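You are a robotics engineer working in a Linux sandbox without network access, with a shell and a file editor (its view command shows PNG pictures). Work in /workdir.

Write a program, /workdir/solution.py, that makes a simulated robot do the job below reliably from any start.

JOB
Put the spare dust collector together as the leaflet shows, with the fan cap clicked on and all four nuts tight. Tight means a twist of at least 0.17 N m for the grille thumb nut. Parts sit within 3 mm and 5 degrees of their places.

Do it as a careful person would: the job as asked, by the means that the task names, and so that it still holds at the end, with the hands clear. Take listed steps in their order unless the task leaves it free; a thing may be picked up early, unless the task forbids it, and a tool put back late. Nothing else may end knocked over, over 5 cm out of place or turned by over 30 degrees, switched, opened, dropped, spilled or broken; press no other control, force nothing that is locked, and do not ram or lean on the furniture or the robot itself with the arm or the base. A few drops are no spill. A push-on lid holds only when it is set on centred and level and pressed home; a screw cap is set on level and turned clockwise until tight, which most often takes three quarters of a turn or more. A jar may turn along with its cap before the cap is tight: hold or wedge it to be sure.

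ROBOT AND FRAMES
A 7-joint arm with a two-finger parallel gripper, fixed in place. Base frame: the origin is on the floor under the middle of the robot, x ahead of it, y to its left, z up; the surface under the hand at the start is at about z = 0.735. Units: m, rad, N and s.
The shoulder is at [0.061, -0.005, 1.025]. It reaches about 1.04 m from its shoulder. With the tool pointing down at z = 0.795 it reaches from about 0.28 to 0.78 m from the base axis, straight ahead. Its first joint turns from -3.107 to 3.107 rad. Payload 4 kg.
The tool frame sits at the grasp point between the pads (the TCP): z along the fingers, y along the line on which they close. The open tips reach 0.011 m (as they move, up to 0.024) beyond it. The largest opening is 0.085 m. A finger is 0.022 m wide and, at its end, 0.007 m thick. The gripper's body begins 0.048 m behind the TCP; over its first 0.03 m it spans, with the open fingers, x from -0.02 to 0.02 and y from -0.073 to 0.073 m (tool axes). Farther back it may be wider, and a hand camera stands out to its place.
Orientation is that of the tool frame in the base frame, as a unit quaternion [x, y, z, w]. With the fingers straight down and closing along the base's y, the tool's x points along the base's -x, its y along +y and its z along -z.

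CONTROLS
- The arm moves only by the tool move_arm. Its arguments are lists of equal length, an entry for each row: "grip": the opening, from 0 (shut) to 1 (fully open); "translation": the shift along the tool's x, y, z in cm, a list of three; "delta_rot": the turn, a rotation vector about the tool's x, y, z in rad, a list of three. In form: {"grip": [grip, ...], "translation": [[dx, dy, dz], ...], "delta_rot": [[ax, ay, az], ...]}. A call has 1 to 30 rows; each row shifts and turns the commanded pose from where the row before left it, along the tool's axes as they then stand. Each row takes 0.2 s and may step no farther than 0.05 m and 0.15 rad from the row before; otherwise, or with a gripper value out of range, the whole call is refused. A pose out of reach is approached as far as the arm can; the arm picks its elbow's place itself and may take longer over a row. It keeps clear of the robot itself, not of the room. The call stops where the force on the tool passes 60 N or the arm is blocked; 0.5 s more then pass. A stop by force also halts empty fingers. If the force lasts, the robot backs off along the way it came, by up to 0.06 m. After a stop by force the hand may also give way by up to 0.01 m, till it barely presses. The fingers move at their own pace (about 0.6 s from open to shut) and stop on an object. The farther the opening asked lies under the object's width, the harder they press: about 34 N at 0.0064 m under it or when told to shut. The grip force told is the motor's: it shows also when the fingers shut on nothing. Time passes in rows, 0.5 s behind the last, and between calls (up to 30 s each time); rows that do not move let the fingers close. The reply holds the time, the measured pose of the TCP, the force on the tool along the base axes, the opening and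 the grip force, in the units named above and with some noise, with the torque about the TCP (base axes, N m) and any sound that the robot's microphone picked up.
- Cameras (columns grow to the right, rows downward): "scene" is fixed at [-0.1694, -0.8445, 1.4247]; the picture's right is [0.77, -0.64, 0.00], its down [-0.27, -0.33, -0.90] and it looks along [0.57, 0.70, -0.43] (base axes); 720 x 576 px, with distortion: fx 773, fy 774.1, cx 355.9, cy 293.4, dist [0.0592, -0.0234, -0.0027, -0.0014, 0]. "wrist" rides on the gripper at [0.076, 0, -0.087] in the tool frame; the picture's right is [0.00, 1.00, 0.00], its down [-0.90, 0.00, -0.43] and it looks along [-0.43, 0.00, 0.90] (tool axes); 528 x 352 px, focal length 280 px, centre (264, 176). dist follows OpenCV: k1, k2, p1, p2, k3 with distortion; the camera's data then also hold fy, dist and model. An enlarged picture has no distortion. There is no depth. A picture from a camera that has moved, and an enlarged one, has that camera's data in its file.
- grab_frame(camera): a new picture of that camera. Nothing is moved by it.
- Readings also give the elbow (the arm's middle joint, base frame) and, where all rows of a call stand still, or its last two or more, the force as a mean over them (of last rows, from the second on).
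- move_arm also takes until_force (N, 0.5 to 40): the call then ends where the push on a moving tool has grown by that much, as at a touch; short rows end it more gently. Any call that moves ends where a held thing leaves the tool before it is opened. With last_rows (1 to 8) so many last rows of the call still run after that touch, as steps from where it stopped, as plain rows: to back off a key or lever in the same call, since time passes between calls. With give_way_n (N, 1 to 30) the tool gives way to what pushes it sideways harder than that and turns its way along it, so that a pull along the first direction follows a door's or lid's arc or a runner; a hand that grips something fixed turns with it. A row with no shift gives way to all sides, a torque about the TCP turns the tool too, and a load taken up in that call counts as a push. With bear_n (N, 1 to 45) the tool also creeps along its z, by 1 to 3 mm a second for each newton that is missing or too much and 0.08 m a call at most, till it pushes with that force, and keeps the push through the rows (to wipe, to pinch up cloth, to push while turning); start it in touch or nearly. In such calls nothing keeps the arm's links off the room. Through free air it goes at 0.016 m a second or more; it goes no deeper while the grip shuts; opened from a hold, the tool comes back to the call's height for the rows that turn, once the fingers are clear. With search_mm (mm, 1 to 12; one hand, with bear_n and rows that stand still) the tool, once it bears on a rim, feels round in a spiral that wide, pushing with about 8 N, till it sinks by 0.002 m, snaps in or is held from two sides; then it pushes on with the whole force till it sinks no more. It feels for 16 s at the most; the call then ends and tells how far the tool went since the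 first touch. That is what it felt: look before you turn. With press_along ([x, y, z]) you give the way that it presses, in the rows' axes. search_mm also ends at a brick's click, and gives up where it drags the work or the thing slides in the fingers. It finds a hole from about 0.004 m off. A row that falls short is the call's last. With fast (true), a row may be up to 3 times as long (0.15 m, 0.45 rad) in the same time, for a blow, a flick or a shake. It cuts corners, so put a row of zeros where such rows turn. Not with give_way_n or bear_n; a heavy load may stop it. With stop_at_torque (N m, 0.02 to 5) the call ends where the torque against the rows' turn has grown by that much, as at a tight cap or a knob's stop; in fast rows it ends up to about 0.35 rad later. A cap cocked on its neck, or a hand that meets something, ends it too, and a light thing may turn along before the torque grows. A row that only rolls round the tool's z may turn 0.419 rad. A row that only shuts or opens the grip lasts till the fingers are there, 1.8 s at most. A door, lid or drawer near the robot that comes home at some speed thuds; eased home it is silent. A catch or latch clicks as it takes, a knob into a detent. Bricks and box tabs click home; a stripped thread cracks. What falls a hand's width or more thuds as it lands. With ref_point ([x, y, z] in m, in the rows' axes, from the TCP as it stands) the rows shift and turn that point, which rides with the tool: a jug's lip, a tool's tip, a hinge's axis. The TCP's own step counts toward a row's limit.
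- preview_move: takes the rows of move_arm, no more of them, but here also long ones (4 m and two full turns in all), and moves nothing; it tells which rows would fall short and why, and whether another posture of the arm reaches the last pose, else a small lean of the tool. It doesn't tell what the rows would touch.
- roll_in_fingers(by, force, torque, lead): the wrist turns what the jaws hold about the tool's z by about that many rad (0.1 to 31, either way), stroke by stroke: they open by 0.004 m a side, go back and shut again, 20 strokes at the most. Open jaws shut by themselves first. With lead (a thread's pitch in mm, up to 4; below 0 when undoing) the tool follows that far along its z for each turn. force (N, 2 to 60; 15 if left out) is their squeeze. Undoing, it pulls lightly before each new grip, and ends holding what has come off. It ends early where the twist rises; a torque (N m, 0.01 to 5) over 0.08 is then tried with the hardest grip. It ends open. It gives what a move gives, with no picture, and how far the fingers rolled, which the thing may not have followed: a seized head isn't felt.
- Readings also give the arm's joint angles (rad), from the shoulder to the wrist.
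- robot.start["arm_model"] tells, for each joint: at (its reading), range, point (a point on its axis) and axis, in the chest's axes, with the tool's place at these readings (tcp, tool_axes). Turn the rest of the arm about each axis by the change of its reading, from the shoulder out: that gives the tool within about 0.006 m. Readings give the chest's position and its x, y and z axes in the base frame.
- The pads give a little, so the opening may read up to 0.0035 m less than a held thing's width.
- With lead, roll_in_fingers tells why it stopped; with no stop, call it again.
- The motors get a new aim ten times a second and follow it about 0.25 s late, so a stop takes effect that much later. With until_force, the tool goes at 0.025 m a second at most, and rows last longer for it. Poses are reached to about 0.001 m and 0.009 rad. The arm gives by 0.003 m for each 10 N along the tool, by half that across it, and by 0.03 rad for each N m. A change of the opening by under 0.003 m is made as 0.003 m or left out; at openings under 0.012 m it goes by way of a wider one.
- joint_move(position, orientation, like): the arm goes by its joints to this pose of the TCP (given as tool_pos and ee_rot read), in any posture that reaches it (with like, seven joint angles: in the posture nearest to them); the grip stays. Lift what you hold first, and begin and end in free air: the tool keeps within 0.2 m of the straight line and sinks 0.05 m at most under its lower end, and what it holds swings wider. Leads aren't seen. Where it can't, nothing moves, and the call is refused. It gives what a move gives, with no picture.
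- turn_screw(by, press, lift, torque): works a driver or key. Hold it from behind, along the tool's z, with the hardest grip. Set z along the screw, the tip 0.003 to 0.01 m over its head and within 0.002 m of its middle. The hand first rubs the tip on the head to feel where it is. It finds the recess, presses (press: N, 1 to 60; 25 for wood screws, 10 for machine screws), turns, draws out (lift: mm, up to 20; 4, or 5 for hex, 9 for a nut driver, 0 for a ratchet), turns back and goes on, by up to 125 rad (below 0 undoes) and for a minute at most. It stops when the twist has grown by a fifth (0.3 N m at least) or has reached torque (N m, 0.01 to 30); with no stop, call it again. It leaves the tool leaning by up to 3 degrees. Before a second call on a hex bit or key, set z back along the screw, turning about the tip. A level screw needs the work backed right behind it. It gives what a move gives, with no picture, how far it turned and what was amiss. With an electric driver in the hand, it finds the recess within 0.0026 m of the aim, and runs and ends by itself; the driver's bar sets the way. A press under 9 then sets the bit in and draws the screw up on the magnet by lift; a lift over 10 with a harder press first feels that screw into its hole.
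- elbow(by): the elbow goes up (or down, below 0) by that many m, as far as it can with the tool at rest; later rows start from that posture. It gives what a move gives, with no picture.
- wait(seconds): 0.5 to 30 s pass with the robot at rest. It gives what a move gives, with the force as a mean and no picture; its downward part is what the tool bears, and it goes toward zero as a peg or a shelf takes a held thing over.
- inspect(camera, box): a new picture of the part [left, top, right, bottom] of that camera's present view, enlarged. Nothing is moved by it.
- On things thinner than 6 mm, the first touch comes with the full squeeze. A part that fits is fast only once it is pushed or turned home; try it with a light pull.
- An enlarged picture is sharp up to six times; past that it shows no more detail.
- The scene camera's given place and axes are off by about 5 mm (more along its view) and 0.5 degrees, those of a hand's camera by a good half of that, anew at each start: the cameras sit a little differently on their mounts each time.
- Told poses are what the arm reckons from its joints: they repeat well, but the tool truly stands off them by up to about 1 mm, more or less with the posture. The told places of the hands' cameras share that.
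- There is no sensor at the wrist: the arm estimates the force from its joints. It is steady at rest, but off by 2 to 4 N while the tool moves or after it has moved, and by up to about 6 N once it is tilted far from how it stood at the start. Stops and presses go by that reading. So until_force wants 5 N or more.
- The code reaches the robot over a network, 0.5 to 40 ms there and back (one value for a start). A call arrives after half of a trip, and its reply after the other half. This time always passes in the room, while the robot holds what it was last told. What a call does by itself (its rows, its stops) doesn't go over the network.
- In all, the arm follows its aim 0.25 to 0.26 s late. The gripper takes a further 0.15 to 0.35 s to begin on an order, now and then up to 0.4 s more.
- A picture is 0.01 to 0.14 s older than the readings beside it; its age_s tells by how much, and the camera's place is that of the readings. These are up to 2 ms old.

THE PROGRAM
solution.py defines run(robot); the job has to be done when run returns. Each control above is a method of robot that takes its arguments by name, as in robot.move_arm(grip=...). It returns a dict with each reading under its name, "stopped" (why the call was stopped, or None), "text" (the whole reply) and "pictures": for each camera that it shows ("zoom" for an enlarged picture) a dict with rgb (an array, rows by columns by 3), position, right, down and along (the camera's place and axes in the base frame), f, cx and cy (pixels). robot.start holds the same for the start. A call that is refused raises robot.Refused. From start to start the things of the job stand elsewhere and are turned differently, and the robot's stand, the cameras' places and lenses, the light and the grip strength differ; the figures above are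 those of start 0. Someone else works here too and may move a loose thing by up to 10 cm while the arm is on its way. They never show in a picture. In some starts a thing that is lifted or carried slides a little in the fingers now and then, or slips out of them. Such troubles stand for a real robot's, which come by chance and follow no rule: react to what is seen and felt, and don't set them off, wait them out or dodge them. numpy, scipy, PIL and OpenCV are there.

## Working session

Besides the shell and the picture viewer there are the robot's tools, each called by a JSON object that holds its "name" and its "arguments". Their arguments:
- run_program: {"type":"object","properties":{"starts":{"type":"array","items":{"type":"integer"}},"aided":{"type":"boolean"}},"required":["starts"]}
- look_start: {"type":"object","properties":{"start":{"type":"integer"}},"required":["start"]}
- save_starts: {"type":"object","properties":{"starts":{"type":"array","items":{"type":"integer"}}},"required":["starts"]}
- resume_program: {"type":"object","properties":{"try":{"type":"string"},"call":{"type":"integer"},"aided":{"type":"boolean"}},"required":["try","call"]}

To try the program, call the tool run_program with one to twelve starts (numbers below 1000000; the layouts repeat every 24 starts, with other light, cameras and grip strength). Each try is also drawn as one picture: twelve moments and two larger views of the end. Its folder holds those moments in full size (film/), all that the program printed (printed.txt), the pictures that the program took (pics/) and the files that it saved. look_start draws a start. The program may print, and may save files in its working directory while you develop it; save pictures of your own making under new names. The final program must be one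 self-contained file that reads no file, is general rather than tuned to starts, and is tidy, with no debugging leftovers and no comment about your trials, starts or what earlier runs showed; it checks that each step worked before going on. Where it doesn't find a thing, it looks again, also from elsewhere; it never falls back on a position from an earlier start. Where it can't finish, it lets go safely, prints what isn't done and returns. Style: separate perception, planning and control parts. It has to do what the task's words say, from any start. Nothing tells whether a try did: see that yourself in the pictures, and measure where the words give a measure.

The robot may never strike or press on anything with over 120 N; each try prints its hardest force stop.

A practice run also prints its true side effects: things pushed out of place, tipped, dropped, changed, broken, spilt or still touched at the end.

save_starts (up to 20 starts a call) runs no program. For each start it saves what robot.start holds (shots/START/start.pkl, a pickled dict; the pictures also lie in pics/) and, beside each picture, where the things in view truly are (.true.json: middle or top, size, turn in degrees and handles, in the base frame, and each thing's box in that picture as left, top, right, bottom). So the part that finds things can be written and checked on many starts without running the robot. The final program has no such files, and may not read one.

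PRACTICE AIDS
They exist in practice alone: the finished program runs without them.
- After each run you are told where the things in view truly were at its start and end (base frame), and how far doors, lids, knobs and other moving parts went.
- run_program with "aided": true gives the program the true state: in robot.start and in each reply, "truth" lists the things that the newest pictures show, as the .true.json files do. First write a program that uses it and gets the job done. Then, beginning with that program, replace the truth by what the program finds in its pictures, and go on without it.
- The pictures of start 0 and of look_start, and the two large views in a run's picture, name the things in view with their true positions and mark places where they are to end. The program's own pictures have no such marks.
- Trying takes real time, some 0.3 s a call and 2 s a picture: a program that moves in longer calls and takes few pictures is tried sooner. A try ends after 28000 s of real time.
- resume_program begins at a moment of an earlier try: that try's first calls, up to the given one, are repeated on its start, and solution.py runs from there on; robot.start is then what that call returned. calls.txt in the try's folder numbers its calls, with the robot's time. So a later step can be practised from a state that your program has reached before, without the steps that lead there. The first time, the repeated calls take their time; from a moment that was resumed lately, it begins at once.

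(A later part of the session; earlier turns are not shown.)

{"name": "run_program", "arguments": {"starts": [408,409,410,411,412,413,414,415,416,417,418,426]}}

```text
start 408: the program ran to its end; ended at 1143 s after 624 calls; force stops 0; side effects: none; picture: runs/043_start408/film.png
truly, at the start (base frame, m): dust collector housing middle [0.65, 0.175, 0.784], turned -173.0 degrees; fan motor middle [0.539, 0.423, 0.76], turned -89.0 degrees; fan wheel middle [0.656, 0.455, 0.747], turned -35.0 degrees; spacer sleeve middle [0.708, 0.003, 0.764], turned 108.0 degrees; spacer sleeve middle [0.727, -0.074, 0.764], turned 99.0 degrees; spacer sleeve middle [0.726, 0.304, 0.76], turned 115.0 degrees; spacer sleeve middle [0.614, -0.155, 0.764], turned 71.0 degrees; filter frame middle [0.681, 0.615, 0.75], turned -89.0 degrees; pleated filter middle [0.539, 0.615, 0.747], turned 1.0 degrees; pleated filter middle [0.519, -0.131, 0.747], turned -38.0 degrees; slotted grille middle [0.745, -0.202, 0.756], turned -169.0 degrees; wrist rest middle [0.751, 0.449, 0.751], turned -89.0 degrees; fan cap middle [0.502, 0.568, 0.744], turned 144.0 degrees; grille thumb nut middle [0.578, 0.016, 0.746], turned -92.0 degrees; grille thumb nut middle [0.597, -0.05, 0.746], turned 73.0 degrees; grille thumb nut middle [0.522, 0.017, 0.746], turned -92.0 degrees
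truly, at the end (base frame, m): dust collector housing middle [0.65, 0.175, 0.784], turned -173.0 degrees; filter frame middle [0.651, 0.174, 0.807], turned 7.0 degrees; pleated filter middle [0.616, 0.17, 0.809], turned 7.0 degrees; pleated filter middle [0.687, 0.179, 0.809], turned 7.0 degrees; slotted grille middle [0.651, 0.174, 0.828], turned -173.0 degrees; wrist rest middle [0.658, 0.113, 0.834], turned -173.0 degrees; grille thumb nut middle [0.704, 0.242, 0.829], turned -123.0 degrees; grille thumb nut middle [0.597, 0.107, 0.829], turned 88.0 degrees; grille thumb nut middle [0.718, 0.121, 0.829], turned -63.0 degrees; grille thumb nut middle [0.583, 0.228, 0.829], turned 12.0 degrees; grille parts tray middle [0.626, -0.118, 0.741], turned -92.0 degrees; dust collector leaflet middle [0.908, 0.132, 0.868], turned -88.0 degrees
The dust collector is assembled.

start 409: the program ran to its end; ended at 1244 s after 684 calls; force stops 0; side effects: none; picture: runs/043_start409/film.png
truly, at the start (base frame, m): dust collector housing middle [0.555, 0.133, 0.784], turned 137.0 degrees; fan motor middle [0.444, 0.389, 0.757], turned 31.0 degrees; fan wheel middle [0.679, 0.379, 0.747], turned -90.0 degrees; spacer sleeve middle [0.718, 0.066, 0.76], turned 23.0 degrees; spacer sleeve middle [0.687, -0.14, 0.764], turned -46.0 degrees; spacer sleeve middle [0.736, 0.157, 0.76], turned 2.0 degrees; spacer sleeve middle [0.582, -0.232, 0.764], turned -132.0 degrees; filter frame middle [0.695, 0.548, 0.75], turned -90.0 degrees; pleated filter middle [0.553, 0.55, 0.747], turned 0.0 degrees; pleated filter middle [0.52, -0.274, 0.747], turned 0.0 degrees; slotted grille middle [0.695, -0.248, 0.756], turned -90.0 degrees; wrist rest middle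 [0.763, 0.382, 0.751], turned -90.0 degrees; fan cap middle [0.443, 0.525, 0.74], turned -137.0 degrees; grille thumb nut middle [0.593, -0.058, 0.746], turned 127.0 degrees; grille thumb nut middle [0.741, -0.102, 0.746], turned 116.0 degrees; grille thumb nut middle [0.537, -0.048, 0.746], turned -90.0 degrees
truly, at the end (base frame, m): dust collector housing middle [0.555, 0.132, 0.784], turned 137.0 degrees; filter frame middle [0.555, 0.133, 0.807], turned -43.0 degrees; pleated filter middle [0.581, 0.109, 0.809], turned -43.0 degrees; pleated filter middle [0.528, 0.157, 0.809], turned 137.0 degrees; slotted grille middle [0.555, 0.132, 0.828], turned 137.0 degrees; wrist rest middle [0.513, 0.087, 0.834], turned 137.0 degrees; grille thumb nut middle [0.558, 0.046, 0.829], turned 132.0 degrees; grille thumb nut middle [0.468, 0.128, 0.829], turned 105.0 degrees; grille thumb nut middle [0.551, 0.218, 0.829], turned -105.0 degrees; grille thumb nut middle [0.641, 0.136, 0.829], turned 103.0 degrees; grille parts tray middle [0.645, -0.18, 0.741], turned -90.0 degrees; dust collector leaflet middle [0.91, 0.118, 0.868], turned -89.0 degrees
The dust collector is assembled.

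start 410: the program ran to its end; ended at 1391 s after 735 calls; force stops 0; side effects: none; picture: runs/043_start410/film.png
truly, at the start (base frame, m): dust collector housing middle [0.567, 0.167, 0.784], turned 174.0 degrees; fan motor middle [0.537, 0.488, 0.76], turned -1.0 degrees; fan wheel middle [0.679, 0.379, 0.748], turned -90.0 degrees; spacer sleeve middle [0.705, 0.008, 0.76], turned 166.0 degrees; spacer sleeve middle [0.747, -0.13, 0.764], turned 175.0 degrees; spacer sleeve middle [0.781, 0.078, 0.76], turned -62.0 degrees; spacer sleeve middle [0.711, -0.139, 0.764], turned -32.0 degrees; filter frame middle [0.695, 0.548, 0.75], turned -90.0 degrees; pleated filter middle [0.42, 0.322, 0.743], turned -139.0 degrees; pleated filter middle [0.553, -0.265, 0.747], turned 0.0 degrees; slotted grille middle [0.706, -0.272, 0.756], turned 107.0 degrees; wrist rest middle [0.763, 0.382, 0.751], turned -90.0 degrees; fan cap middle [0.548, 0.547, 0.744], turned -149.0 degrees; grille thumb nut middle [0.593, -0.048, 0.746], turned -90.0 degrees; grille thumb nut middle [0.593, -0.106, 0.746], turned -90.0 degrees; grille thumb nut middle [0.392, -0.024, 0.742], turned 128.0 degrees
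truly, at the end (base frame, m): dust collector housing middle [0.566, 0.167, 0.784], turned 174.0 degrees; filter frame middle [0.567, 0.167, 0.807], turned -6.0 degrees; pleated filter middle [0.531, 0.171, 0.809], turned 174.0 degrees; pleated filter middle [0.603, 0.163, 0.809], turned 174.0 degrees; slotted grille middle [0.566, 0.167, 0.828], turned 174.0 degrees; wrist rest middle [0.56, 0.105, 0.834], turned 174.0 degrees; grille thumb nut middle [0.512, 0.234, 0.829], turned -70.0 degrees; grille thumb nut middle [0.499, 0.113, 0.829], turned -10.0 degrees; grille thumb nut middle [0.633, 0.221, 0.829], turned 142.0 degrees; grille thumb nut middle [0.62, 0.1, 0.829], turned 19.0 degrees; grille parts tray middle [0.645, -0.18, 0.741], turned -90.0 degrees; dust collector leaflet middle [0.913, 0.152, 0.868], turned -89.0 degrees
The dust collector is assembled.

start 411: the program ran to its end; ended at 1304 s after 692 calls; force stops 0; side effects: none; picture: runs/043_start411/film.png
truly, at the start (base frame, m): dust collector housing middle [0.618, 0.128, 0.784], turned -164.0 degrees; fan motor middle [0.554, 0.551, 0.76], turned -45.0 degrees; fan wheel middle [0.651, 0.396, 0.748], turned 174.0 degrees; spacer sleeve middle [0.729, 0.005, 0.76], turned -39.0 degrees; spacer sleeve middle [0.626, -0.185, 0.764], turned 111.0 degrees; spacer sleeve middle [0.761, -0.036, 0.764], turned -133.0 degrees; spacer sleeve middle [0.776, -0.079, 0.764], turned -175.0 degrees; filter frame middle [0.695, 0.548, 0.75], turned -90.0 degrees; pleated filter middle [0.439, 0.354, 0.743], turned 157.0 degrees; pleated filter middle [0.531, -0.29, 0.747], turned 13.0 degrees; slotted grille middle [0.752, -0.255, 0.756], turned -86.0 degrees; wrist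 rest middle [0.763, 0.382, 0.751], turned -90.0 degrees; fan cap middle [0.441, 0.538, 0.74], turned 38.0 degrees; grille thumb nut middle [0.593, -0.048, 0.746], turned -90.0 degrees; grille thumb nut middle [0.746, -0.137, 0.746], turned 131.0 degrees; grille thumb nut middle [0.523, -0.21, 0.746], turned -146.0 degrees
truly, at the end (base frame, m): dust collector housing middle [0.618, 0.128, 0.784], turned -164.0 degrees; filter frame middle [0.619, 0.128, 0.807], turned -164.0 degrees; pleated filter middle [0.585, 0.118, 0.809], turned 15.0 degrees; pleated filter middle [0.654, 0.138, 0.809], turned 16.0 degrees; slotted grille middle [0.619, 0.128, 0.828], turned -165.0 degrees; wrist rest middle [0.635, 0.068, 0.834], turned -164.0 degrees; grille thumb nut middle [0.693, 0.086, 0.829], turned -110.0 degrees; grille thumb nut middle [0.576, 0.053, 0.829], turned 102.0 degrees; grille thumb nut middle [0.661, 0.203, 0.829], turned -135.0 degrees; grille thumb nut middle [0.543, 0.171, 0.829], turned 42.0 degrees; grille parts tray middle [0.645, -0.18, 0.741], turned -90.0 degrees; dust collector leaflet middle [0.904, 0.148, 0.868], turned -91.0 degrees
The dust collector is assembled.

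start 412: the program ran to its end; ended at 1322 s after 709 calls; force stops 0; side effects: none; picture: runs/043_start412/film.png
truly, at the start (base frame, m): dust collector housing middle [0.645, 0.245, 0.784], turned -16.0 degrees; fan motor middle [0.57, 0.499, 0.76], turned -43.0 degrees; fan wheel middle [0.679, 0.479, 0.748], turned -90.0 degrees; spacer sleeve middle [0.678, 0.077, 0.764], turned -42.0 degrees; spacer sleeve middle [0.59, -0.065, 0.764], turned -171.0 degrees; spacer sleeve middle [0.777, 0.141, 0.76], turned 46.0 degrees; spacer sleeve middle [0.584, -0.121, 0.764], turned 3.0 degrees; filter frame middle [0.58, 0.628, 0.75], turned -178.0 degrees; pleated filter middle [0.414, 0.58, 0.743], turned 162.0 degrees; pleated filter middle [0.564, -0.198, 0.747], turned 113.0 degrees; slotted grille middle [0.782, -0.172, 0.754], turned -120.0 degrees; wrist rest middle [0.763, 0.482, 0.751], turned -90.0 degrees; fan cap middle [0.4, 0.429, 0.74], turned -90.0 degrees; grille thumb nut middle [0.577, 0.078, 0.746], turned 171.0 degrees; grille thumb nut middle [0.667, -0.01, 0.746], turned 120.0 degrees; grille thumb nut middle [0.405, -0.139, 0.742], turned -92.0 degrees
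truly, at the end (base frame, m): dust collector housing middle [0.625, 0.228, 0.784], turned -16.0 degrees; filter frame middle [0.625, 0.228, 0.807], turned 164.0 degrees; pleated filter middle [0.659, 0.218, 0.809], turned 163.0 degrees; pleated filter middle [0.59, 0.239, 0.809], turned 164.0 degrees; slotted grille middle [0.625, 0.228, 0.828], turned -16.0 degrees; wrist rest middle [0.643, 0.288, 0.834], turned 163.0 degrees; grille thumb nut middle [0.666, 0.152, 0.829], turned -85.0 degrees; grille thumb nut middle [0.701, 0.269, 0.829], turned 140.0 degrees; grille thumb nut middle [0.549, 0.186, 0.829], turned -82.0 degrees; grille thumb nut middle [0.583, 0.303, 0.829], turned -175.0 degrees; grille parts tray middle [0.645, -0.08, 0.741], turned -90.0 degrees
The dust collector is assembled.

start 413: the program ran to its end; ended at 1110 s after 611 calls; force stops 0; side effects: none; picture: runs/043_start413/film.png
truly, at the start (base frame, m): dust collector housing middle [0.638, 0.111, 0.784], turned -17.0 degrees; fan motor middle [0.338, 0.408, 0.757], turned -126.0 degrees; fan wheel middle [0.625, 0.327, 0.747], turned -101.0 degrees; spacer sleeve middle [0.773, 0.107, 0.76], turned 170.0 degrees; spacer sleeve middle [0.589, -0.179, 0.764], turned 52.0 degrees; spacer sleeve middle [0.771, -0.081, 0.764], turned 73.0 degrees; spacer sleeve middle [0.691, -0.144, 0.764], turned 167.0 degrees; filter frame middle [0.695, 0.498, 0.75], turned -90.0 degrees; pleated filter middle [0.562, 0.513, 0.747], turned 15.0 degrees; pleated filter middle [0.562, -0.29, 0.747], turned -80.0 degrees; slotted grille middle [0.732, -0.315, 0.756], turned 79.0 degrees; wrist rest middle [0.763, 0.332, 0.751], turned -90.0 degrees; fan cap middle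 [0.347, 0.271, 0.74], turned -57.0 degrees; grille thumb nut middle [0.593, -0.098, 0.746], turned -90.0 degrees; grille thumb nut middle [0.596, -0.217, 0.746], turned -179.0 degrees; grille thumb nut middle [0.382, -0.307, 0.742], turned 180.0 degrees
truly, at the end (base frame, m): dust collector housing middle [0.638, 0.112, 0.784], turned -17.0 degrees; filter frame middle [0.638, 0.112, 0.807], turned -17.0 degrees; pleated filter middle [0.603, 0.123, 0.809], turned -18.0 degrees; pleated filter middle [0.671, 0.101, 0.809], turned -17.0 degrees; slotted grille middle [0.638, 0.112, 0.828], turned -17.0 degrees; wrist rest middle [0.657, 0.171, 0.834], turned 163.0 degrees; grille thumb nut middle [0.715, 0.151, 0.829], turned -79.0 degrees; grille thumb nut middle [0.562, 0.072, 0.829], turned 162.0 degrees; grille thumb nut middle [0.678, 0.035, 0.829], turned -169.0 degrees; grille thumb nut middle [0.598, 0.188, 0.829], turned 130.0 degrees; fan parts tray middle [0.645, 0.43, 0.739], turned -90.0 degrees; dust collector leaflet middle [0.913, 0.168, 0.868], turned -91.0 degrees
The dust collector is assembled.

start 414: the program ran to its end; ended at 1195 s after 656 calls; force stops 0; side effects: none; picture: runs/043_start414/film.png
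truly, at the start (base frame, m): dust collector housing middle [0.643, 0.079, 0.784], turned 146.0 degrees; fan motor middle [0.41, 0.28, 0.757], turned -7.0 degrees; fan wheel middle [0.679, 0.329, 0.747], turned -90.0 degrees; spacer sleeve middle [0.776, -0.111, 0.764], turned -136.0 degrees; spacer sleeve middle [0.684, -0.159, 0.764], turned -169.0 degrees; spacer sleeve middle [0.65, -0.083, 0.764], turned 124.0 degrees; spacer sleeve middle [0.73, -0.147, 0.764], turned 84.0 degrees; filter frame middle [0.695, 0.498, 0.75], turned -90.0 degrees; pleated filter middle [0.57, 0.456, 0.747], turned -13.0 degrees; pleated filter middle [0.565, -0.337, 0.747], turned -158.0 degrees; slotted grille middle [0.728, -0.322, 0.756], turned -157.0 degrees; wrist rest middle [0.763, 0.332, 0.751], turned -90.0 degrees; fan cap middle [0.429, 0.469, 0.74], turned -141.0 degrees; grille thumb nut middle [0.593, -0.098, 0.746], turned -90.0 degrees; grille thumb nut middle [0.593, -0.156, 0.746], turned -90.0 degrees; grille thumb nut middle [0.546, -0.196, 0.746], turned 10.0 degrees
truly, at the end (base frame, m): dust collector housing middle [0.643, 0.078, 0.784], turned 146.0 degrees; filter frame middle [0.643, 0.078, 0.807], turned -34.0 degrees; pleated filter middle [0.614, 0.098, 0.809], turned -34.0 degrees; pleated filter middle [0.673, 0.058, 0.809], turned -34.0 degrees; slotted grille middle [0.644, 0.078, 0.828], turned 146.0 degrees; wrist rest middle [0.609, 0.026, 0.834], turned 146.0 degrees; grille thumb nut middle [0.558, 0.062, 0.829], turned -97.0 degrees; grille thumb nut middle [0.66, -0.006, 0.829], turned -101.0 degrees; grille thumb nut middle [0.727, 0.095, 0.829], turned 28.0 degrees; grille thumb nut middle [0.626, 0.163, 0.829], turned 110.0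 degrees; grille parts tray middle [0.645, -0.23, 0.741], turned -90.0 degrees; dust collector leaflet middle [0.916, 0.104, 0.868], turned -89.0 degrees
The dust collector is assembled.

start 415: the program ran to its end; ended at 1268 s after 670 calls; force stops 0; side effects: none; picture: runs/043_start415/film.png
truly, at the start (base frame, m): dust collector housing middle [0.58, 0.161, 0.784], turned -89.0 degrees; fan motor middle [0.382, 0.379, 0.757], turned 1.0 degrees; fan wheel middle [0.679, 0.379, 0.747], turned -90.0 degrees; spacer sleeve middle [0.597, 0.032, 0.76], turned 43.0 degrees; spacer sleeve middle [0.592, -0.152, 0.764], turned -141.0 degrees; spacer sleeve middle [0.728, 0.184, 0.76], turned -47.0 degrees; spacer sleeve middle [0.691, -0.16, 0.764], turned 173.0 degrees; filter frame middle [0.695, 0.548, 0.75], turned -90.0 degrees; pleated filter middle [0.553, 0.55, 0.747], turned 0.0 degrees; pleated filter middle [0.522, -0.276, 0.747], turned -5.0 degrees; slotted grille middle [0.665, -0.271, 0.756], turned -95.0 degrees; wrist rest middle [0.763, 0.382, 0.751], turned -90.0 degrees; fan cap middle [0.451, 0.343, 0.74], turned 64.0 degrees; grille thumb nut middle [0.507, 0.004, 0.742], turned 32.0 degrees; grille thumb nut middle [0.697, -0.109, 0.746], turned -180.0 degrees; grille thumb nut middle [0.548, -0.183, 0.746], turned -5.0 degrees
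truly, at the end (base frame, m): dust collector housing middle [0.58, 0.162, 0.784], turned -89.0 degrees; filter frame middle [0.581, 0.162, 0.807], turned -89.0 degrees; pleated filter middle [0.582, 0.126, 0.809], turned -89.0 degrees; pleated filter middle [0.581, 0.198, 0.809], turned 91.0 degrees; slotted grille middle [0.581, 0.162, 0.828], turned -89.0 degrees; wrist rest middle [0.643, 0.163, 0.834], turned -89.0 degrees; grille thumb nut middle [0.52, 0.1, 0.829], turned 144.0 degrees; grille thumb nut middle [0.642, 0.102, 0.829], turned 176.0 degrees; grille thumb nut middle [0.64, 0.224, 0.829], turned 23.0 degrees; grille thumb nut middle [0.518, 0.222, 0.829], turned -93.0 degrees; grille parts tray middle [0.62, -0.199, 0.741], turned -95.0 degrees; dust collector leaflet middle [0.91, 0.178, 0.868], turned -90.0 degrees
The dust collector is assembled.

start 416: the program ran to its end; ended at 1077 s after 609 calls; force stops 0; side effects: none; picture: runs/043_start416/film.png
truly, at the start (base frame, m): dust collector housing middle [0.55, -0.068, 0.784], turned 13.0 degrees; fan motor middle [0.518, 0.155, 0.76], turned 1.0 degrees; fan wheel middle [0.679, 0.179, 0.747], turned -90.0 degrees; spacer sleeve middle [0.785, -0.058, 0.76], turned -118.0 degrees; spacer sleeve middle [0.769, -0.325, 0.764], turned 155.0 degrees; spacer sleeve middle [0.729, -0.123, 0.76], turned -168.0 degrees; spacer sleeve middle [0.67, -0.334, 0.764], turned -1.0 degrees; filter frame middle [0.695, 0.348, 0.75], turned -90.0 degrees; pleated filter middle [0.561, 0.264, 0.747], turned -166.0 degrees; pleated filter middle [0.548, -0.487, 0.747], turned 67.0 degrees; slotted grille middle [0.765, -0.479, 0.756], turned 95.0 degrees; wrist rest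 middle [0.763, 0.182, 0.751], turned -90.0 degrees; fan cap middle [0.407, 0.151, 0.74], turned 24.0 degrees; grille thumb nut middle [0.593, -0.248, 0.746], turned -90.0 degrees; grille thumb nut middle [0.631, -0.306, 0.746], turned 24.0 degrees; grille thumb nut middle [0.547, -0.381, 0.746], turned -100.0 degrees
truly, at the end (base frame, m): dust collector housing middle [0.548, -0.066, 0.784], turned 12.0 degrees; filter frame middle [0.547, -0.066, 0.807], turned -168.0 degrees; pleated filter middle [0.582, -0.058, 0.809], turned 12.0 degrees; pleated filter middle [0.512, -0.073, 0.809], turned 12.0 degrees; slotted grille middle [0.547, -0.066, 0.828], turned 12.0 degrees; wrist rest middle [0.535, -0.005, 0.834], turned -168.0 degrees; grille thumb nut middle [0.5, -0.138, 0.829], turned -110.0 degrees; grille thumb nut middle [0.595, 0.006, 0.829], turned 9.0 degrees; grille thumb nut middle [0.476, -0.019, 0.829], turned -82.0 degrees; grille thumb nut middle [0.62, -0.113, 0.829], turned 9.0 degrees; fan parts tray middle [0.645, 0.28, 0.739], turned -90.0 degrees; dust collector leaflet middle [0.914, 0.007, 0.868], turned -91.0 degrees
The dust collector is assembled.

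start 417: the program ran to its end; ended at 1297 s after 701 calls; force stops 0; side effects: none; picture: runs/043_start417/film.png
truly, at the start (base frame, m): dust collector housing middle [0.711, 0.004, 0.784], turned 139.0 degrees; fan motor middle [0.6, 0.208, 0.76], turned -90.0 degrees; fan wheel middle [0.729, 0.229, 0.747], turned -90.0 degrees; spacer sleeve middle [0.681, -0.185, 0.764], turned -142.0 degrees; spacer sleeve middle [0.733, -0.277, 0.764], turned 173.0 degrees; spacer sleeve middle [0.81, -0.177, 0.764], turned 176.0 degrees; spacer sleeve middle [0.651, -0.25, 0.764], turned -115.0 degrees; filter frame middle [0.726, 0.393, 0.75], turned 72.0 degrees; pleated filter middle [0.448, 0.227, 0.743], turned -172.0 degrees; pleated filter middle [0.603, -0.415, 0.747], turned 0.0 degrees; slotted grille middle [0.791, -0.435, 0.756], turned -47.0 degrees; wrist rest middle [0.813, 0.232, 0.751], turned -90.0 degrees; fan cap middle [0.577, 0.398, 0.744], turned -97.0 degrees; grille thumb nut middle [0.642, -0.31, 0.746], turned -144.0 degrees; grille thumb nut middle [0.689, -0.28, 0.746], turned 161.0 degrees; grille thumb nut middle [0.617, -0.172, 0.746], turned -110.0 degrees
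truly, at the end (base frame, m): dust collector housing middle [0.669, -0.005, 0.784], turned 138.0 degrees; filter frame middle [0.67, -0.006, 0.807], turned 138.0 degrees; pleated filter middle [0.643, 0.019, 0.809], turned 138.0 degrees; pleated filter middle [0.697, -0.03, 0.809], turned 138.0 degrees; slotted grille middle [0.67, -0.005, 0.828], turned 138.0 degrees; wrist rest middle [0.629, -0.051, 0.834], turned 138.0 degrees; grille thumb nut middle [0.583, -0.009, 0.829], turned -164.0 degrees; grille thumb nut middle [0.673, -0.091, 0.829], turned 133.0 degrees; grille thumb nut middle [0.665, 0.081, 0.829], turned -16.0 degrees; grille thumb nut middle [0.755, -0.001, 0.829], turned 103.0 degrees; grille parts tray middle [0.695, -0.33, 0.741], turned -90.0 degrees
The dust collector is assembled.

start 418: the program ran to its end; ended at 1139 s after 623 calls; force stops 0; side effects: none; picture: runs/043_start418/film.png
truly, at the start (base frame, m): dust collector housing middle [0.588, 0.104, 0.784], turned -42.0 degrees; fan motor middle [0.583, 0.424, 0.76], turned -92.0 degrees; fan wheel middle [0.717, 0.332, 0.748], turned -92.0 degrees; spacer sleeve middle [0.766, 0.069, 0.76], turned 163.0 degrees; spacer sleeve middle [0.738, -0.133, 0.764], turned 63.0 degrees; spacer sleeve middle [0.738, -0.001, 0.76], turned -39.0 degrees; spacer sleeve middle [0.666, -0.134, 0.764], turned -80.0 degrees; filter frame middle [0.738, 0.5, 0.75], turned -92.0 degrees; pleated filter middle [0.586, 0.546, 0.747], turned 147.0 degrees; pleated filter middle [0.603, -0.315, 0.747], turned 0.0 degrees; slotted grille middle [0.752, -0.254, 0.756], turned -97.0 degrees; wrist rest middle [0.8, 0.332, 0.751], turned -92.0 degrees; fan cap middle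 [0.516, 0.331, 0.74], turned 161.0 degrees; grille thumb nut middle [0.643, -0.098, 0.746], turned -90.0 degrees; grille thumb nut middle [0.629, -0.195, 0.746], turned -19.0 degrees; grille thumb nut middle [0.594, -0.074, 0.746], turned -22.0 degrees
truly, at the end (base frame, m): dust collector housing middle [0.587, 0.105, 0.784], turned -42.0 degrees; filter frame middle [0.587, 0.105, 0.807], turned -42.0 degrees; pleated filter middle [0.614, 0.081, 0.809], turned 138.0 degrees; pleated filter middle [0.56, 0.129, 0.809], turned 138.0 degrees; slotted grille middle [0.587, 0.105, 0.828], turned -42.0 degrees; wrist rest middle [0.629, 0.151, 0.834], turned 138.0 degrees; grille thumb nut middle [0.673, 0.109, 0.829], turned -113.0 degrees; grille thumb nut middle [0.583, 0.191, 0.829], turned -28.0 degrees; grille thumb nut middle [0.592, 0.018, 0.829], turned 63.0 degrees; grille thumb nut middle [0.501, 0.1, 0.829], turned 92.0 degrees; fan parts tray middle [0.686, 0.434, 0.739], turned -92.0 degrees
The dust collector is assembled.

start 426: the program ran to its end; ended at 1197 s after 638 calls; force stops 0; side effects: none; picture: runs/043_start426/film.png
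truly, at the start (base frame, m): dust collector housing middle [0.709, 0.129, 0.784], turned 164.0 degrees; fan motor middle [0.562, 0.399, 0.76], turned 112.0 degrees; fan wheel middle [0.682, 0.373, 0.748], turned 104.0 degrees; spacer sleeve middle [0.705, -0.02, 0.764], turned -174.0 degrees; spacer sleeve middle [0.673, -0.258, 0.764], turned 68.0 degrees; spacer sleeve middle [0.806, -0.024, 0.764], turned -142.0 degrees; spacer sleeve middle [0.577, 0.015, 0.76], turned -177.0 degrees; filter frame middle [0.716, 0.535, 0.75], turned -86.0 degrees; pleated filter middle [0.574, 0.528, 0.747], turned 4.0 degrees; pleated filter middle [0.591, -0.226, 0.747], turned 154.0 degrees; slotted grille middle [0.788, -0.219, 0.756], turned 87.0 degrees; wrist rest middle [0.795, 0.374, 0.751], turned -86.0 degrees; fan cap middle [0.597, 0.45, 0.744], turned 97.0 degrees; grille thumb nut middle [0.643, -0.048, 0.746], turned -90.0 degrees; grille thumb nut middle [0.643, -0.106, 0.746], turned -90.0 degrees; grille thumb nut middle [0.57, -0.035, 0.746], turned -144.0 degrees
truly, at the end (base frame, m): dust collector housing middle [0.662, 0.108, 0.784], turned 165.0 degrees; filter frame middle [0.663, 0.108, 0.807], turned -15.0 degrees; pleated filter middle [0.629, 0.117, 0.809], turned -15.0 degrees; pleated filter middle [0.698, 0.099, 0.809], turned 165.0 degrees; slotted grille middle [0.663, 0.108, 0.828], turned 166.0 degrees; wrist rest middle [0.647, 0.048, 0.834], turned 166.0 degrees; grille thumb nut middle [0.737, 0.152, 0.829], turned 37.0 degrees; grille thumb nut middle [0.706, 0.034, 0.829], turned -89.0 degrees; grille thumb nut middle [0.619, 0.182, 0.829], turned -146.0 degrees; grille thumb nut middle [0.588, 0.064, 0.829], turned -116.0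 degrees; grille parts tray middle [0.695, -0.18, 0.741], turned -90.0 degrees
The dust collector is assembled.
```

```bash
cd /workdir && grep -H -E "SETBACK|CRASH|FAILURE" runs/043_*/log.txt | cut -c1-200; for r in runs/043_*; do echo $r $(grep -c "feel_for" $r/log.txt) $(grep -c "tighten False" $r/log.txt) $(grep -E "install DONE" $r/log.txt | wc -l) $(grep -o -E "heard: [^/]*" $r/log.txt | cut -c1-30| sort | uniq -c | tr '\n' ' '); done
```

```text
runs/043_start409/log.txt:#234 t360 r556 install SETBACK the arm was stopped on its way
runs/043_start409/log.txt:#258 t397 r599 install SETBACK the arm was stopped on its way
runs/043_start410/log.txt:#49 t106 r286 take SETBACK the motor is not where it was
runs/043_start410/log.txt:#49 t106 r286 install SETBACK the motor is not where it was
runs/043_start410/log.txt:#252 t419 r664 install SETBACK the filter frame has left the fingers
runs/043_start411/log.txt:#359 t613 r985 take SETBACK the thumb nut is not between the fingers
runs/043_start411/log.txt:#359 t613 r985 install SETBACK the thumb nut is not between the fingers
runs/043_start412/log.txt:#375 t649 r1125 take SETBACK the thumb nut is not between the fingers
runs/043_start412/log.txt:#375 t649 r1125 install SETBACK the thumb nut is not between the fingers
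runs/043_start412/log.txt:#661 t1242 r2214 fetch SETBACK the arm was stopped on its way
runs/043_start412/log.txt:#661 t1242 r2214 install SETBACK the arm was stopped on its way
runs/043_start414/log.txt:#499 t911 r1621 take SETBACK the thumb nut is not between the fingers
runs/043_start414/log.txt:#499 t911 r1621 install SETBACK the thumb nut is not between the fingers
runs/043_start415/log.txt:#72 t139 r315 take SETBACK the fan wheel is not between the fingers
runs/043_start415/log.txt:#72 t139 r315 install SETBACK the fan wheel is not between the fingers
runs/043_start417/log.txt:#640 t1204 r2192 take SETBACK the wrist rest is not between the fingers
runs/043_start417/log.txt:#640 t1204 r2192 fetch SETBACK the wrist rest is not between the fingers
runs/043_start417/log.txt:#640 t1204 r2192 install SETBACK the wrist rest is not between the fingers
runs/043_start408 0 0 16 1 heard: snap F [-2.81 0.8 19.
runs/043_start409 2 0 16 1 heard: snap F [-2.91 -1.22 32. 1 heard: thud
runs/043_start410 0 2 16 1 heard: snap F [-5.45 -2.66 26.
runs/043_start411 1 1 16 1 heard: snap F [-2.31 -1.29 14.
runs/043_start412 2 0 16 1 heard: snap F [-3.31 -2.11 20.
runs/043_start413 1 0 16 1 heard: snap F [-4.81 -1.32 21.
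runs/043_start414 2 0 16 1 heard: snap F [-3.94 -1.24 14.
runs/043_start415 1 0 16 1 heard: snap F [-4.22 -1.76 27.
runs/043_start416 0 0 16 1 heard: snap F [-3.1 0.59 25.
runs/043_start417 3 1 16 1 heard: snap F [-4.45 -0.59 22.
runs/043_start418 0 0 16 1 heard: snap F [-5.33 -1.22 31.
runs/043_start426 2 0 16 1 heard: snap F [-5.67 -0.3 31.
```

View /workdir/runs/043_start410/film.png

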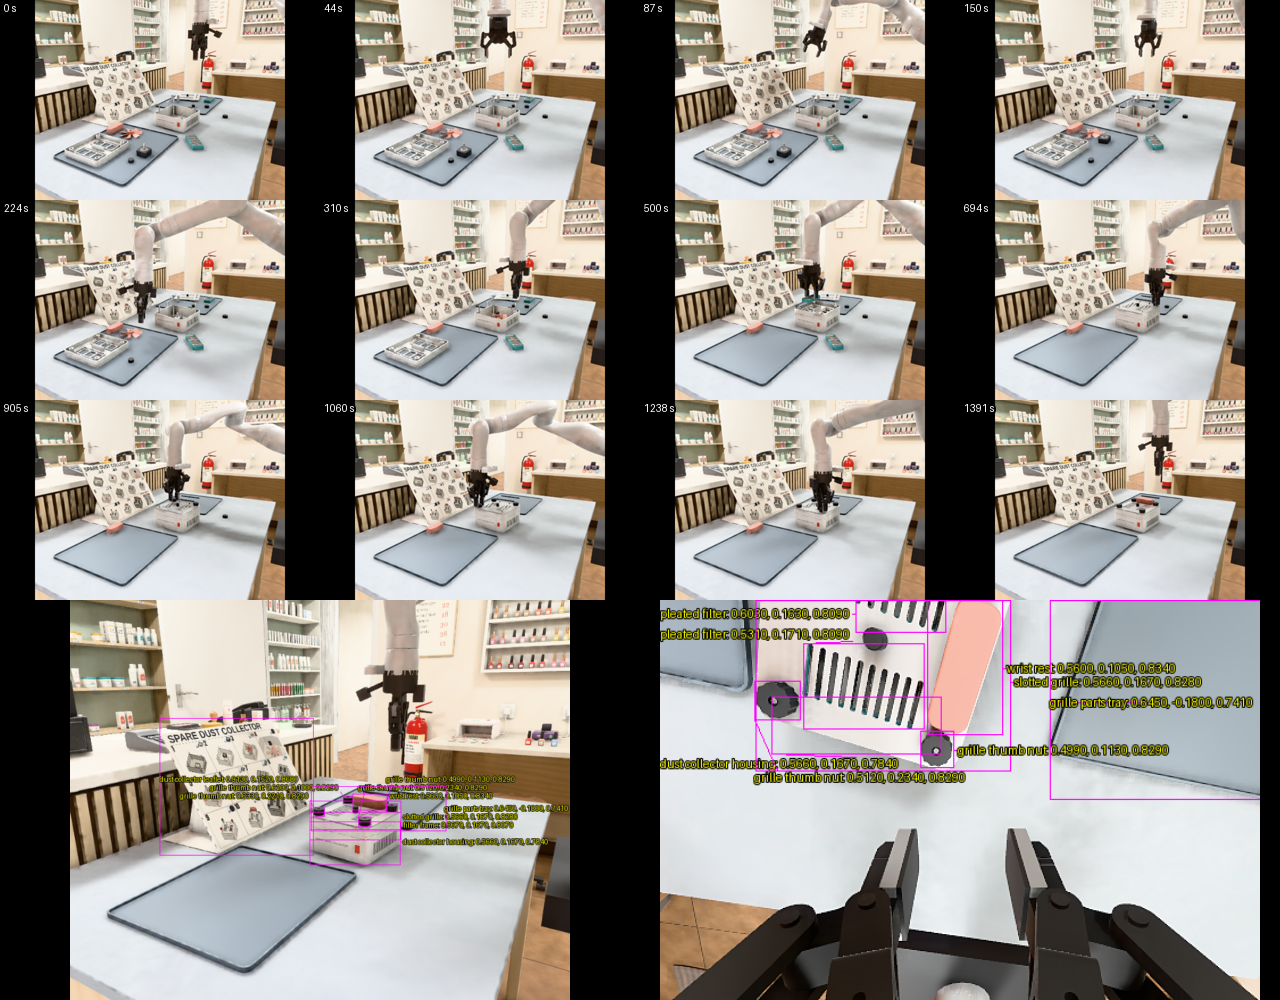

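```bash
cd /workdir && for s in 409 410 411 412 414 415 417; do echo "== $s"; grep -v elbow runs/043_start$s/log.txt | grep -B3 -A5 "install SETBACK" | grep -v -E "take SETBACK|put_back|fetch SETBACK" | cut -c1-190; done
```

```text
== 409
#231 t358 r554 take filter from tilt 2 pitch 2 skew 0 at [0. 0.] cost 0.05 w 40.1 ff 18.0 in-hand offset [ 0.    0.41 -0.51] [ 0.17  0.   -0.  ] q [ 0.89  1.34  0.35  0.36 -0.35  1.41  0.81]
#233 t359 r555   match v233 filter: sup 0.97 share 0.91 d [-0.29 -0.39 -1.17] [-0.11  1.61  0.13] surprise 3.5 [552.8 549.5 24.1 y-179.8 t0.3]
#234 t360 r556    TEXT stopped in row 5: the held thing left the tool; the commanded pose is now the measured one F [0.  1.1 0.5] w 38.1
#234 t360 r556 install SETBACK the arm was stopped on its way
#249 t382 r585 examine 0.99 filter mid [527.67 531.83  12.38] y175 t0 
#249 t382 r585 trace True 0 filter near [563.86 515.08 826.27] 
#251 t387 r590   match v251 filter: sup 0.99 share 0.79 d [0.7  0.8  1.72] [ 0.04 -0.38 -0.02] surprise 0.8 [528.4 532.6 5.7 y175.0 t0.3]
#254 t391 r593   match v254 filter: sup 0.98 share 1.00 d [-0.84 -0.98 -1.76] [0.19 0.41 0.04] surprise 5.4 [527.5 531.7 3.9 y175.0 t0.3]
#255 t393 r594 take filter from tilt 0 pitch 2 skew 0 at [0. 0.] cost 0.05 w 40.1 ff 18.5 in-hand offset [-0.   -0.53 -0.42] [-0.45  0.   -0.  ] q [ 0.93  1.24  0.34  0.63 -0.35  1.29  0.76]
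#257 t394 r596   match v257 filter: sup 0.95 share 0.91 d [-0.24 -0.22 -1.46] [-0.16  0.32  0.11] surprise 3.3 [527.9 532.2 24.4 y175.1 t0.2]
#258 t397 r599    TEXT heard: thud / stopped in row 11: the held thing left the tool; the commanded pose is now the measured one F [-1.3  1.5 -0.4] w 37.7
#258 t397 r599 install SETBACK the arm was stopped on its way
#273 t431 r646 examine 1.03 filter mid [584.45 397.68  12.58] y150 t0 
#273 t431 r646 trace True 0 filter near [587.12 369.33 835.46] 
#275 t435 r650   match v275 filter: sup 1.00 share 0.77 d [-0.84 -0.38 -0.58] [-0.15 -0.13 -0.01] surprise 0.4 [583.6 397.3 3.6 y150.0 t0.2]
#278 t440 r653   match v278 filter: sup 0.97 share 1.00 d [0.5  0.85 0.69] [ 0.12 -0.02  0.01] surprise 3.4 [584.1 398.1 4.3 y150.0 t0.1]
== 410
#47 t95 r280 bring_housing_near [567.0 166.4 0.1 y174.0 t0.0]
#49 t106 r286   match v49 motor: sup 0.00 share 1.00 d [0. 0. 0.] [0. 0. 0.] surprise 0.0 [538.0 486.5 5.4 y-1.0 t0.1]
#49 t106 r286 install SETBACK the motor is not where it was
#64 t137 r333 examine 0.99 motor mid [591.51 405.42  24.11] y13 t0 
#64 t137 r333 trace True 0 motor near [537.99 486.47 761.61] 
#90 t190 r409 find_parts sing[567.0 166.4 0.1 y174.0 t0.0] otor[591.5 405.4 2.9 y12.9 t0.1] rame[696.3 545.5 4.0 y89.9 t0.0] ille[705.1 -274.1 12.7 y106.7 t0.2] heel[681.0 377.5 4.5 y11.4 t0
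#92 t199 r415   match v92 motor: sup 0.98 share 1.00 d [ 0.69 -0.42  2.06] [-0.49 -0.03  0.  ] surprise 1.1 [592.2 404.8 5.0 y12.9 t0.6]
--
#251 t419 r663    TEXT stopped in row 3: the held thing left the tool; the commanded pose is now the measured one F [ 0.4 -0.3  1.4] w 0.0
#252 t419 r664   match v252 filter frame: sup 0.30 share 0.66 d [-0.93 -1.54 -9.6 ] [-3.76 -1.4   0.03] surprise 23.5 [331.3 533.9 12.1 y-150.1 t4.1]
#252 t419 r664   match v252 filter frame: sup 0.61 share 0.68 d [ -0.27  -0.19 -18.92] [ 1.03 -1.79 -0.09] surprise 47.5 [332.0 536.2 2.8 y-150.2 t2.0]
#252 t419 r664 install SETBACK the filter frame has left the fingers
#267 t445 r699 examine 0.96 filter frame mid [332.12 535.4   11.06] y30 t0 
#267 t445 r699 trace True 0 filter frame near [331.95 536.2  768.2 ] 
#269 t450 r702   match v269 filter frame: sup 0.91 share 0.66 d [-0.29  0.69  0.03] [-0.02  0.05  0.09] surprise 0.3 [331.8 536.0 0.3 y29.9 t0.2]
#272 t454 r705   match v272 filter frame: sup 0.86 share 0.61 d [-0.32 -0.01  0.06] [ 0.03 -0.01  0.05] surprise 1.4 [331.5 536.0 0.3 y29.9 t0.2]
== 411
#356 t609 r981   match v356 thumb nut: sup 0.87 share 1.00 d [-0.02  0.73  1.07] [-0.26  0.05  0.18] surprise 0.5 [593.1 -48.6 4.8 y-0.1 t0.3]
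#359 t613 r985   match v359 thumb nut: sup 0.11 share 1.00 d [ 4.63 -3.94  0.2 ] [0.05 0.2  0.33] surprise 24.9 [597.7 -52.6 4.8 y0.2 t0.2]
#359 t613 r985 install SETBACK the thumb nut is not between the fingers
#374 t645 r1019 examine 0.92 thumb nut mid [ 660.03 -121.34   11.46] y34 t0 
#374 t645 r1019 trace True 0 thumb nut near [593.07 -48.61 746.56] 
#401 t676 r1046 find_parts sing[618.5 127.1 -1.4 y-164.8 t0.3] rame[618.5 127.6 60.3 y-164.2 t0.0] ille[618.8 127.8 83.3 y-164.3 t0.1] heel[618.5 127.3 29.8 y-163.8 t0.3] lter[652.2 137.3 65
#403 t688 r1060   match v403 thumb nut: sup 0.77 share 1.00 d [ 0.17 -0.22  0.21] [-0.02 -0.03  0.06] surprise 0.1 [660.2 -121.6 4.7 y34.0 t0.2]
== 412
#372 t645 r1123   match v372 thumb nut: sup 0.87 share 1.00 d [-1.33 -0.72 -0.21] [0.2  0.24 0.5 ] surprise 0.6 [404.7 -138.1 1.6 y28.0 t0.3]
#375 t649 r1125   match v375 thumb nut: sup 0.07 share 1.00 d [ 4.43  3.48 -1.12] [ 0.12 -0.08  0.98] surprise 22.1 [409.2 -134.7 0.5 y28.9 t0.1]
#375 t649 r1125 install SETBACK the thumb nut is not between the fingers
#391 t675 r1148 examine 0.98 thumb nut mid [ 380.05 -233.61    6.68] y-41 t0 
#391 t675 r1148 trace True 0 thumb nut near [ 404.74 -138.17  743.58] 
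#417 t704 r1173 find_parts sing[624.5 227.6 -0.8 y-16.0 t0.1] rame[624.6 228.1 60.6 y-15.9 t0.2] ille[625.6 228.5 83.7 y-15.8 t0.1] heel[624.2 228.4 30.3 y-16.0 t0.2] lter[590.2 238.7 65.7 y
#419 t718 r1189   match v419 thumb nut: sup 0.86 share 1.00 d [-0.81 -0.64  0.92] [ 0.02 -0.18 -0.29] surprise 0.5 [541.1 -56.6 4.9 y26.0 t0.2]
--
#660 t1240 r2213   match v660 wrist rest: sup 0.98 share 0.55 d [-0.11 -1.78 -0.44] [0.52 0.73 0.79] surprise 1.7 [764.1 480.6 25.0 y83.7 t3.6]
#661 t1242 r2214    TEXT stopped in row 5: the held thing left the tool; the commanded pose is now the measured one F [ 0.2 -0.1 -0.8] w 25.9
#661 t1242 r2214 install SETBACK the arm was stopped on its way
#676 t1270 r2243 examine 0.97 wrist rest mid [766.35 481.23  16.71] y83 t0 
#676 t1270 r2243 trace True 0 wrist rest near [740.65 476.5  828.39] 
#678 t1276 r2248   match v678 wrist rest: sup 0.99 share 1.00 d [-0.28 -0.39  0.28] [ 0.57  3.56 -0.07] surprise 1.8 [765.3 481.0 5.0 y82.6 t3.8]
#681 t1281 r2250   match v681 wrist rest: sup 0.88 share 1.00 d [-0.26  0.19  0.6 ] [ 0.36  3.75 -0.  ] surprise 6.8 [764.3 481.2 5.7 y82.6 t7.4]
== 414
#496 t907 r1618   match v496 thumb nut: sup 0.85 share 1.00 d [-0.6   1.09 -0.23] [ 0.09 -0.21  0.1 ] surprise 0.5 [473.7 -77.8 1.2 y10.7 t0.3]
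#499 t911 r1621   match v499 thumb nut: sup 0.13 share 1.00 d [3.89 4.91 0.57] [-0.27  0.01  0.32] surprise 24.2 [477.5 -72.9 1.8 y11.0 t0.3]
#499 t911 r1621 install SETBACK the thumb nut is not between the fingers
#515 t941 r1650 examine 0.93 thumb nut mid [ 428.52 -140.19    6.54] y-51 t0 
#515 t941 r1650 trace True 0 thumb nut near [473.65 -77.77 743.17] 
#541 t966 r1673 find_parts sing[644.1 77.8 0.9 y145.8 t0.2] rame[644.2 78.3 61.9 y145.9 t0.2] ille[644.2 77.8 83.5 y146.0 t0.1] heel[644.5 78.0 31.3 y145.9 t0.2] lter[673.1 58.2 66.6 y145.7 
#543 t973 r1678   match v543 thumb nut: sup 0.89 share 1.00 d [0.75 0.   0.95] [-0.32 -0.14 -0.04] surprise 0.5 [429.3 -140.2 0.9 y-51.3 t0.1]
== 415
#69 t135 r312   match v69 fan wheel: sup 0.94 share 1.00 d [ 0.25  0.47 -0.06] [-0.04 -0.15 -0.05] surprise 0.2 [680.2 379.6 4.2 y11.5 t0.2]
#72 t139 r315   match v72 fan wheel: sup 0.07 share 0.81 d [0.86 2.11 0.13] [-0.57 -0.44  7.97] surprise 15.7 [681.2 381.6 4.4 y19.4 t0.8]
#72 t139 r315 install SETBACK the fan wheel is not between the fingers
#87 t161 r344 examine 0.98 fan wheel mid [623.74 409.8   12.46] y-140 t0 
#87 t161 r344 trace True 0 fan wheel near [680.21 379.61 747.72] 
#113 t210 r415 find_parts sing[579.5 160.4 -0.3 y-88.8 t0.1] otor[579.7 161.0 11.4 y-88.7 t0.0] heel[623.7 409.8 4.0 y-140.4 t0.1] rame[695.6 547.2 4.2 y90.0 t0.1] ille[663.9 -272.1 12.3 y-9
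#115 t220 r421   match v115 fan wheel: sup 0.91 share 0.95 d [-0.15 -0.02  0.01] [ 0.02 -0.22 -0.02] surprise 0.1 [623.6 409.8 4.0 y-140.5 t0.2]
== 417
#640 t1204 r2192   match v640 wrist rest: sup 0.10 share 0.97 d [ 7.17 -0.26  0.61] [ 0.03  0.54 -0.27] surprise 28.5 [819.5 231.8 6.7 y89.6 t3.7]
#640 t1204 r2192 install SETBACK the wrist rest is not between the fingers
#655 t1231 r2221 examine 0.98 wrist rest mid [742.71 296.33  17.15] y91 t0 
#655 t1231 r2221 trace True 0 wrist rest near [813.05 231.89 753.08] 
#681 t1260 r2243 find_parts sing[669.1 -5.3 -0.5 y137.4 t0.1] rame[669.6 -5.2 61.1 y137.5 t0.1] ille[669.8 -4.9 83.6 y137.6 t0.1] heel[669.6 -5.6 29.9 y137.4 t0.2] lter[695.1 -29.5 65.8 y137
#683 t1268 r2247   match v683 wrist rest: sup 0.99 share 1.00 d [ 0.25 -0.14  0.58] [ 1.03 -0.23  0.02] surprise 0.6 [743.0 296.4 5.7 y90.7 t1.1]
```

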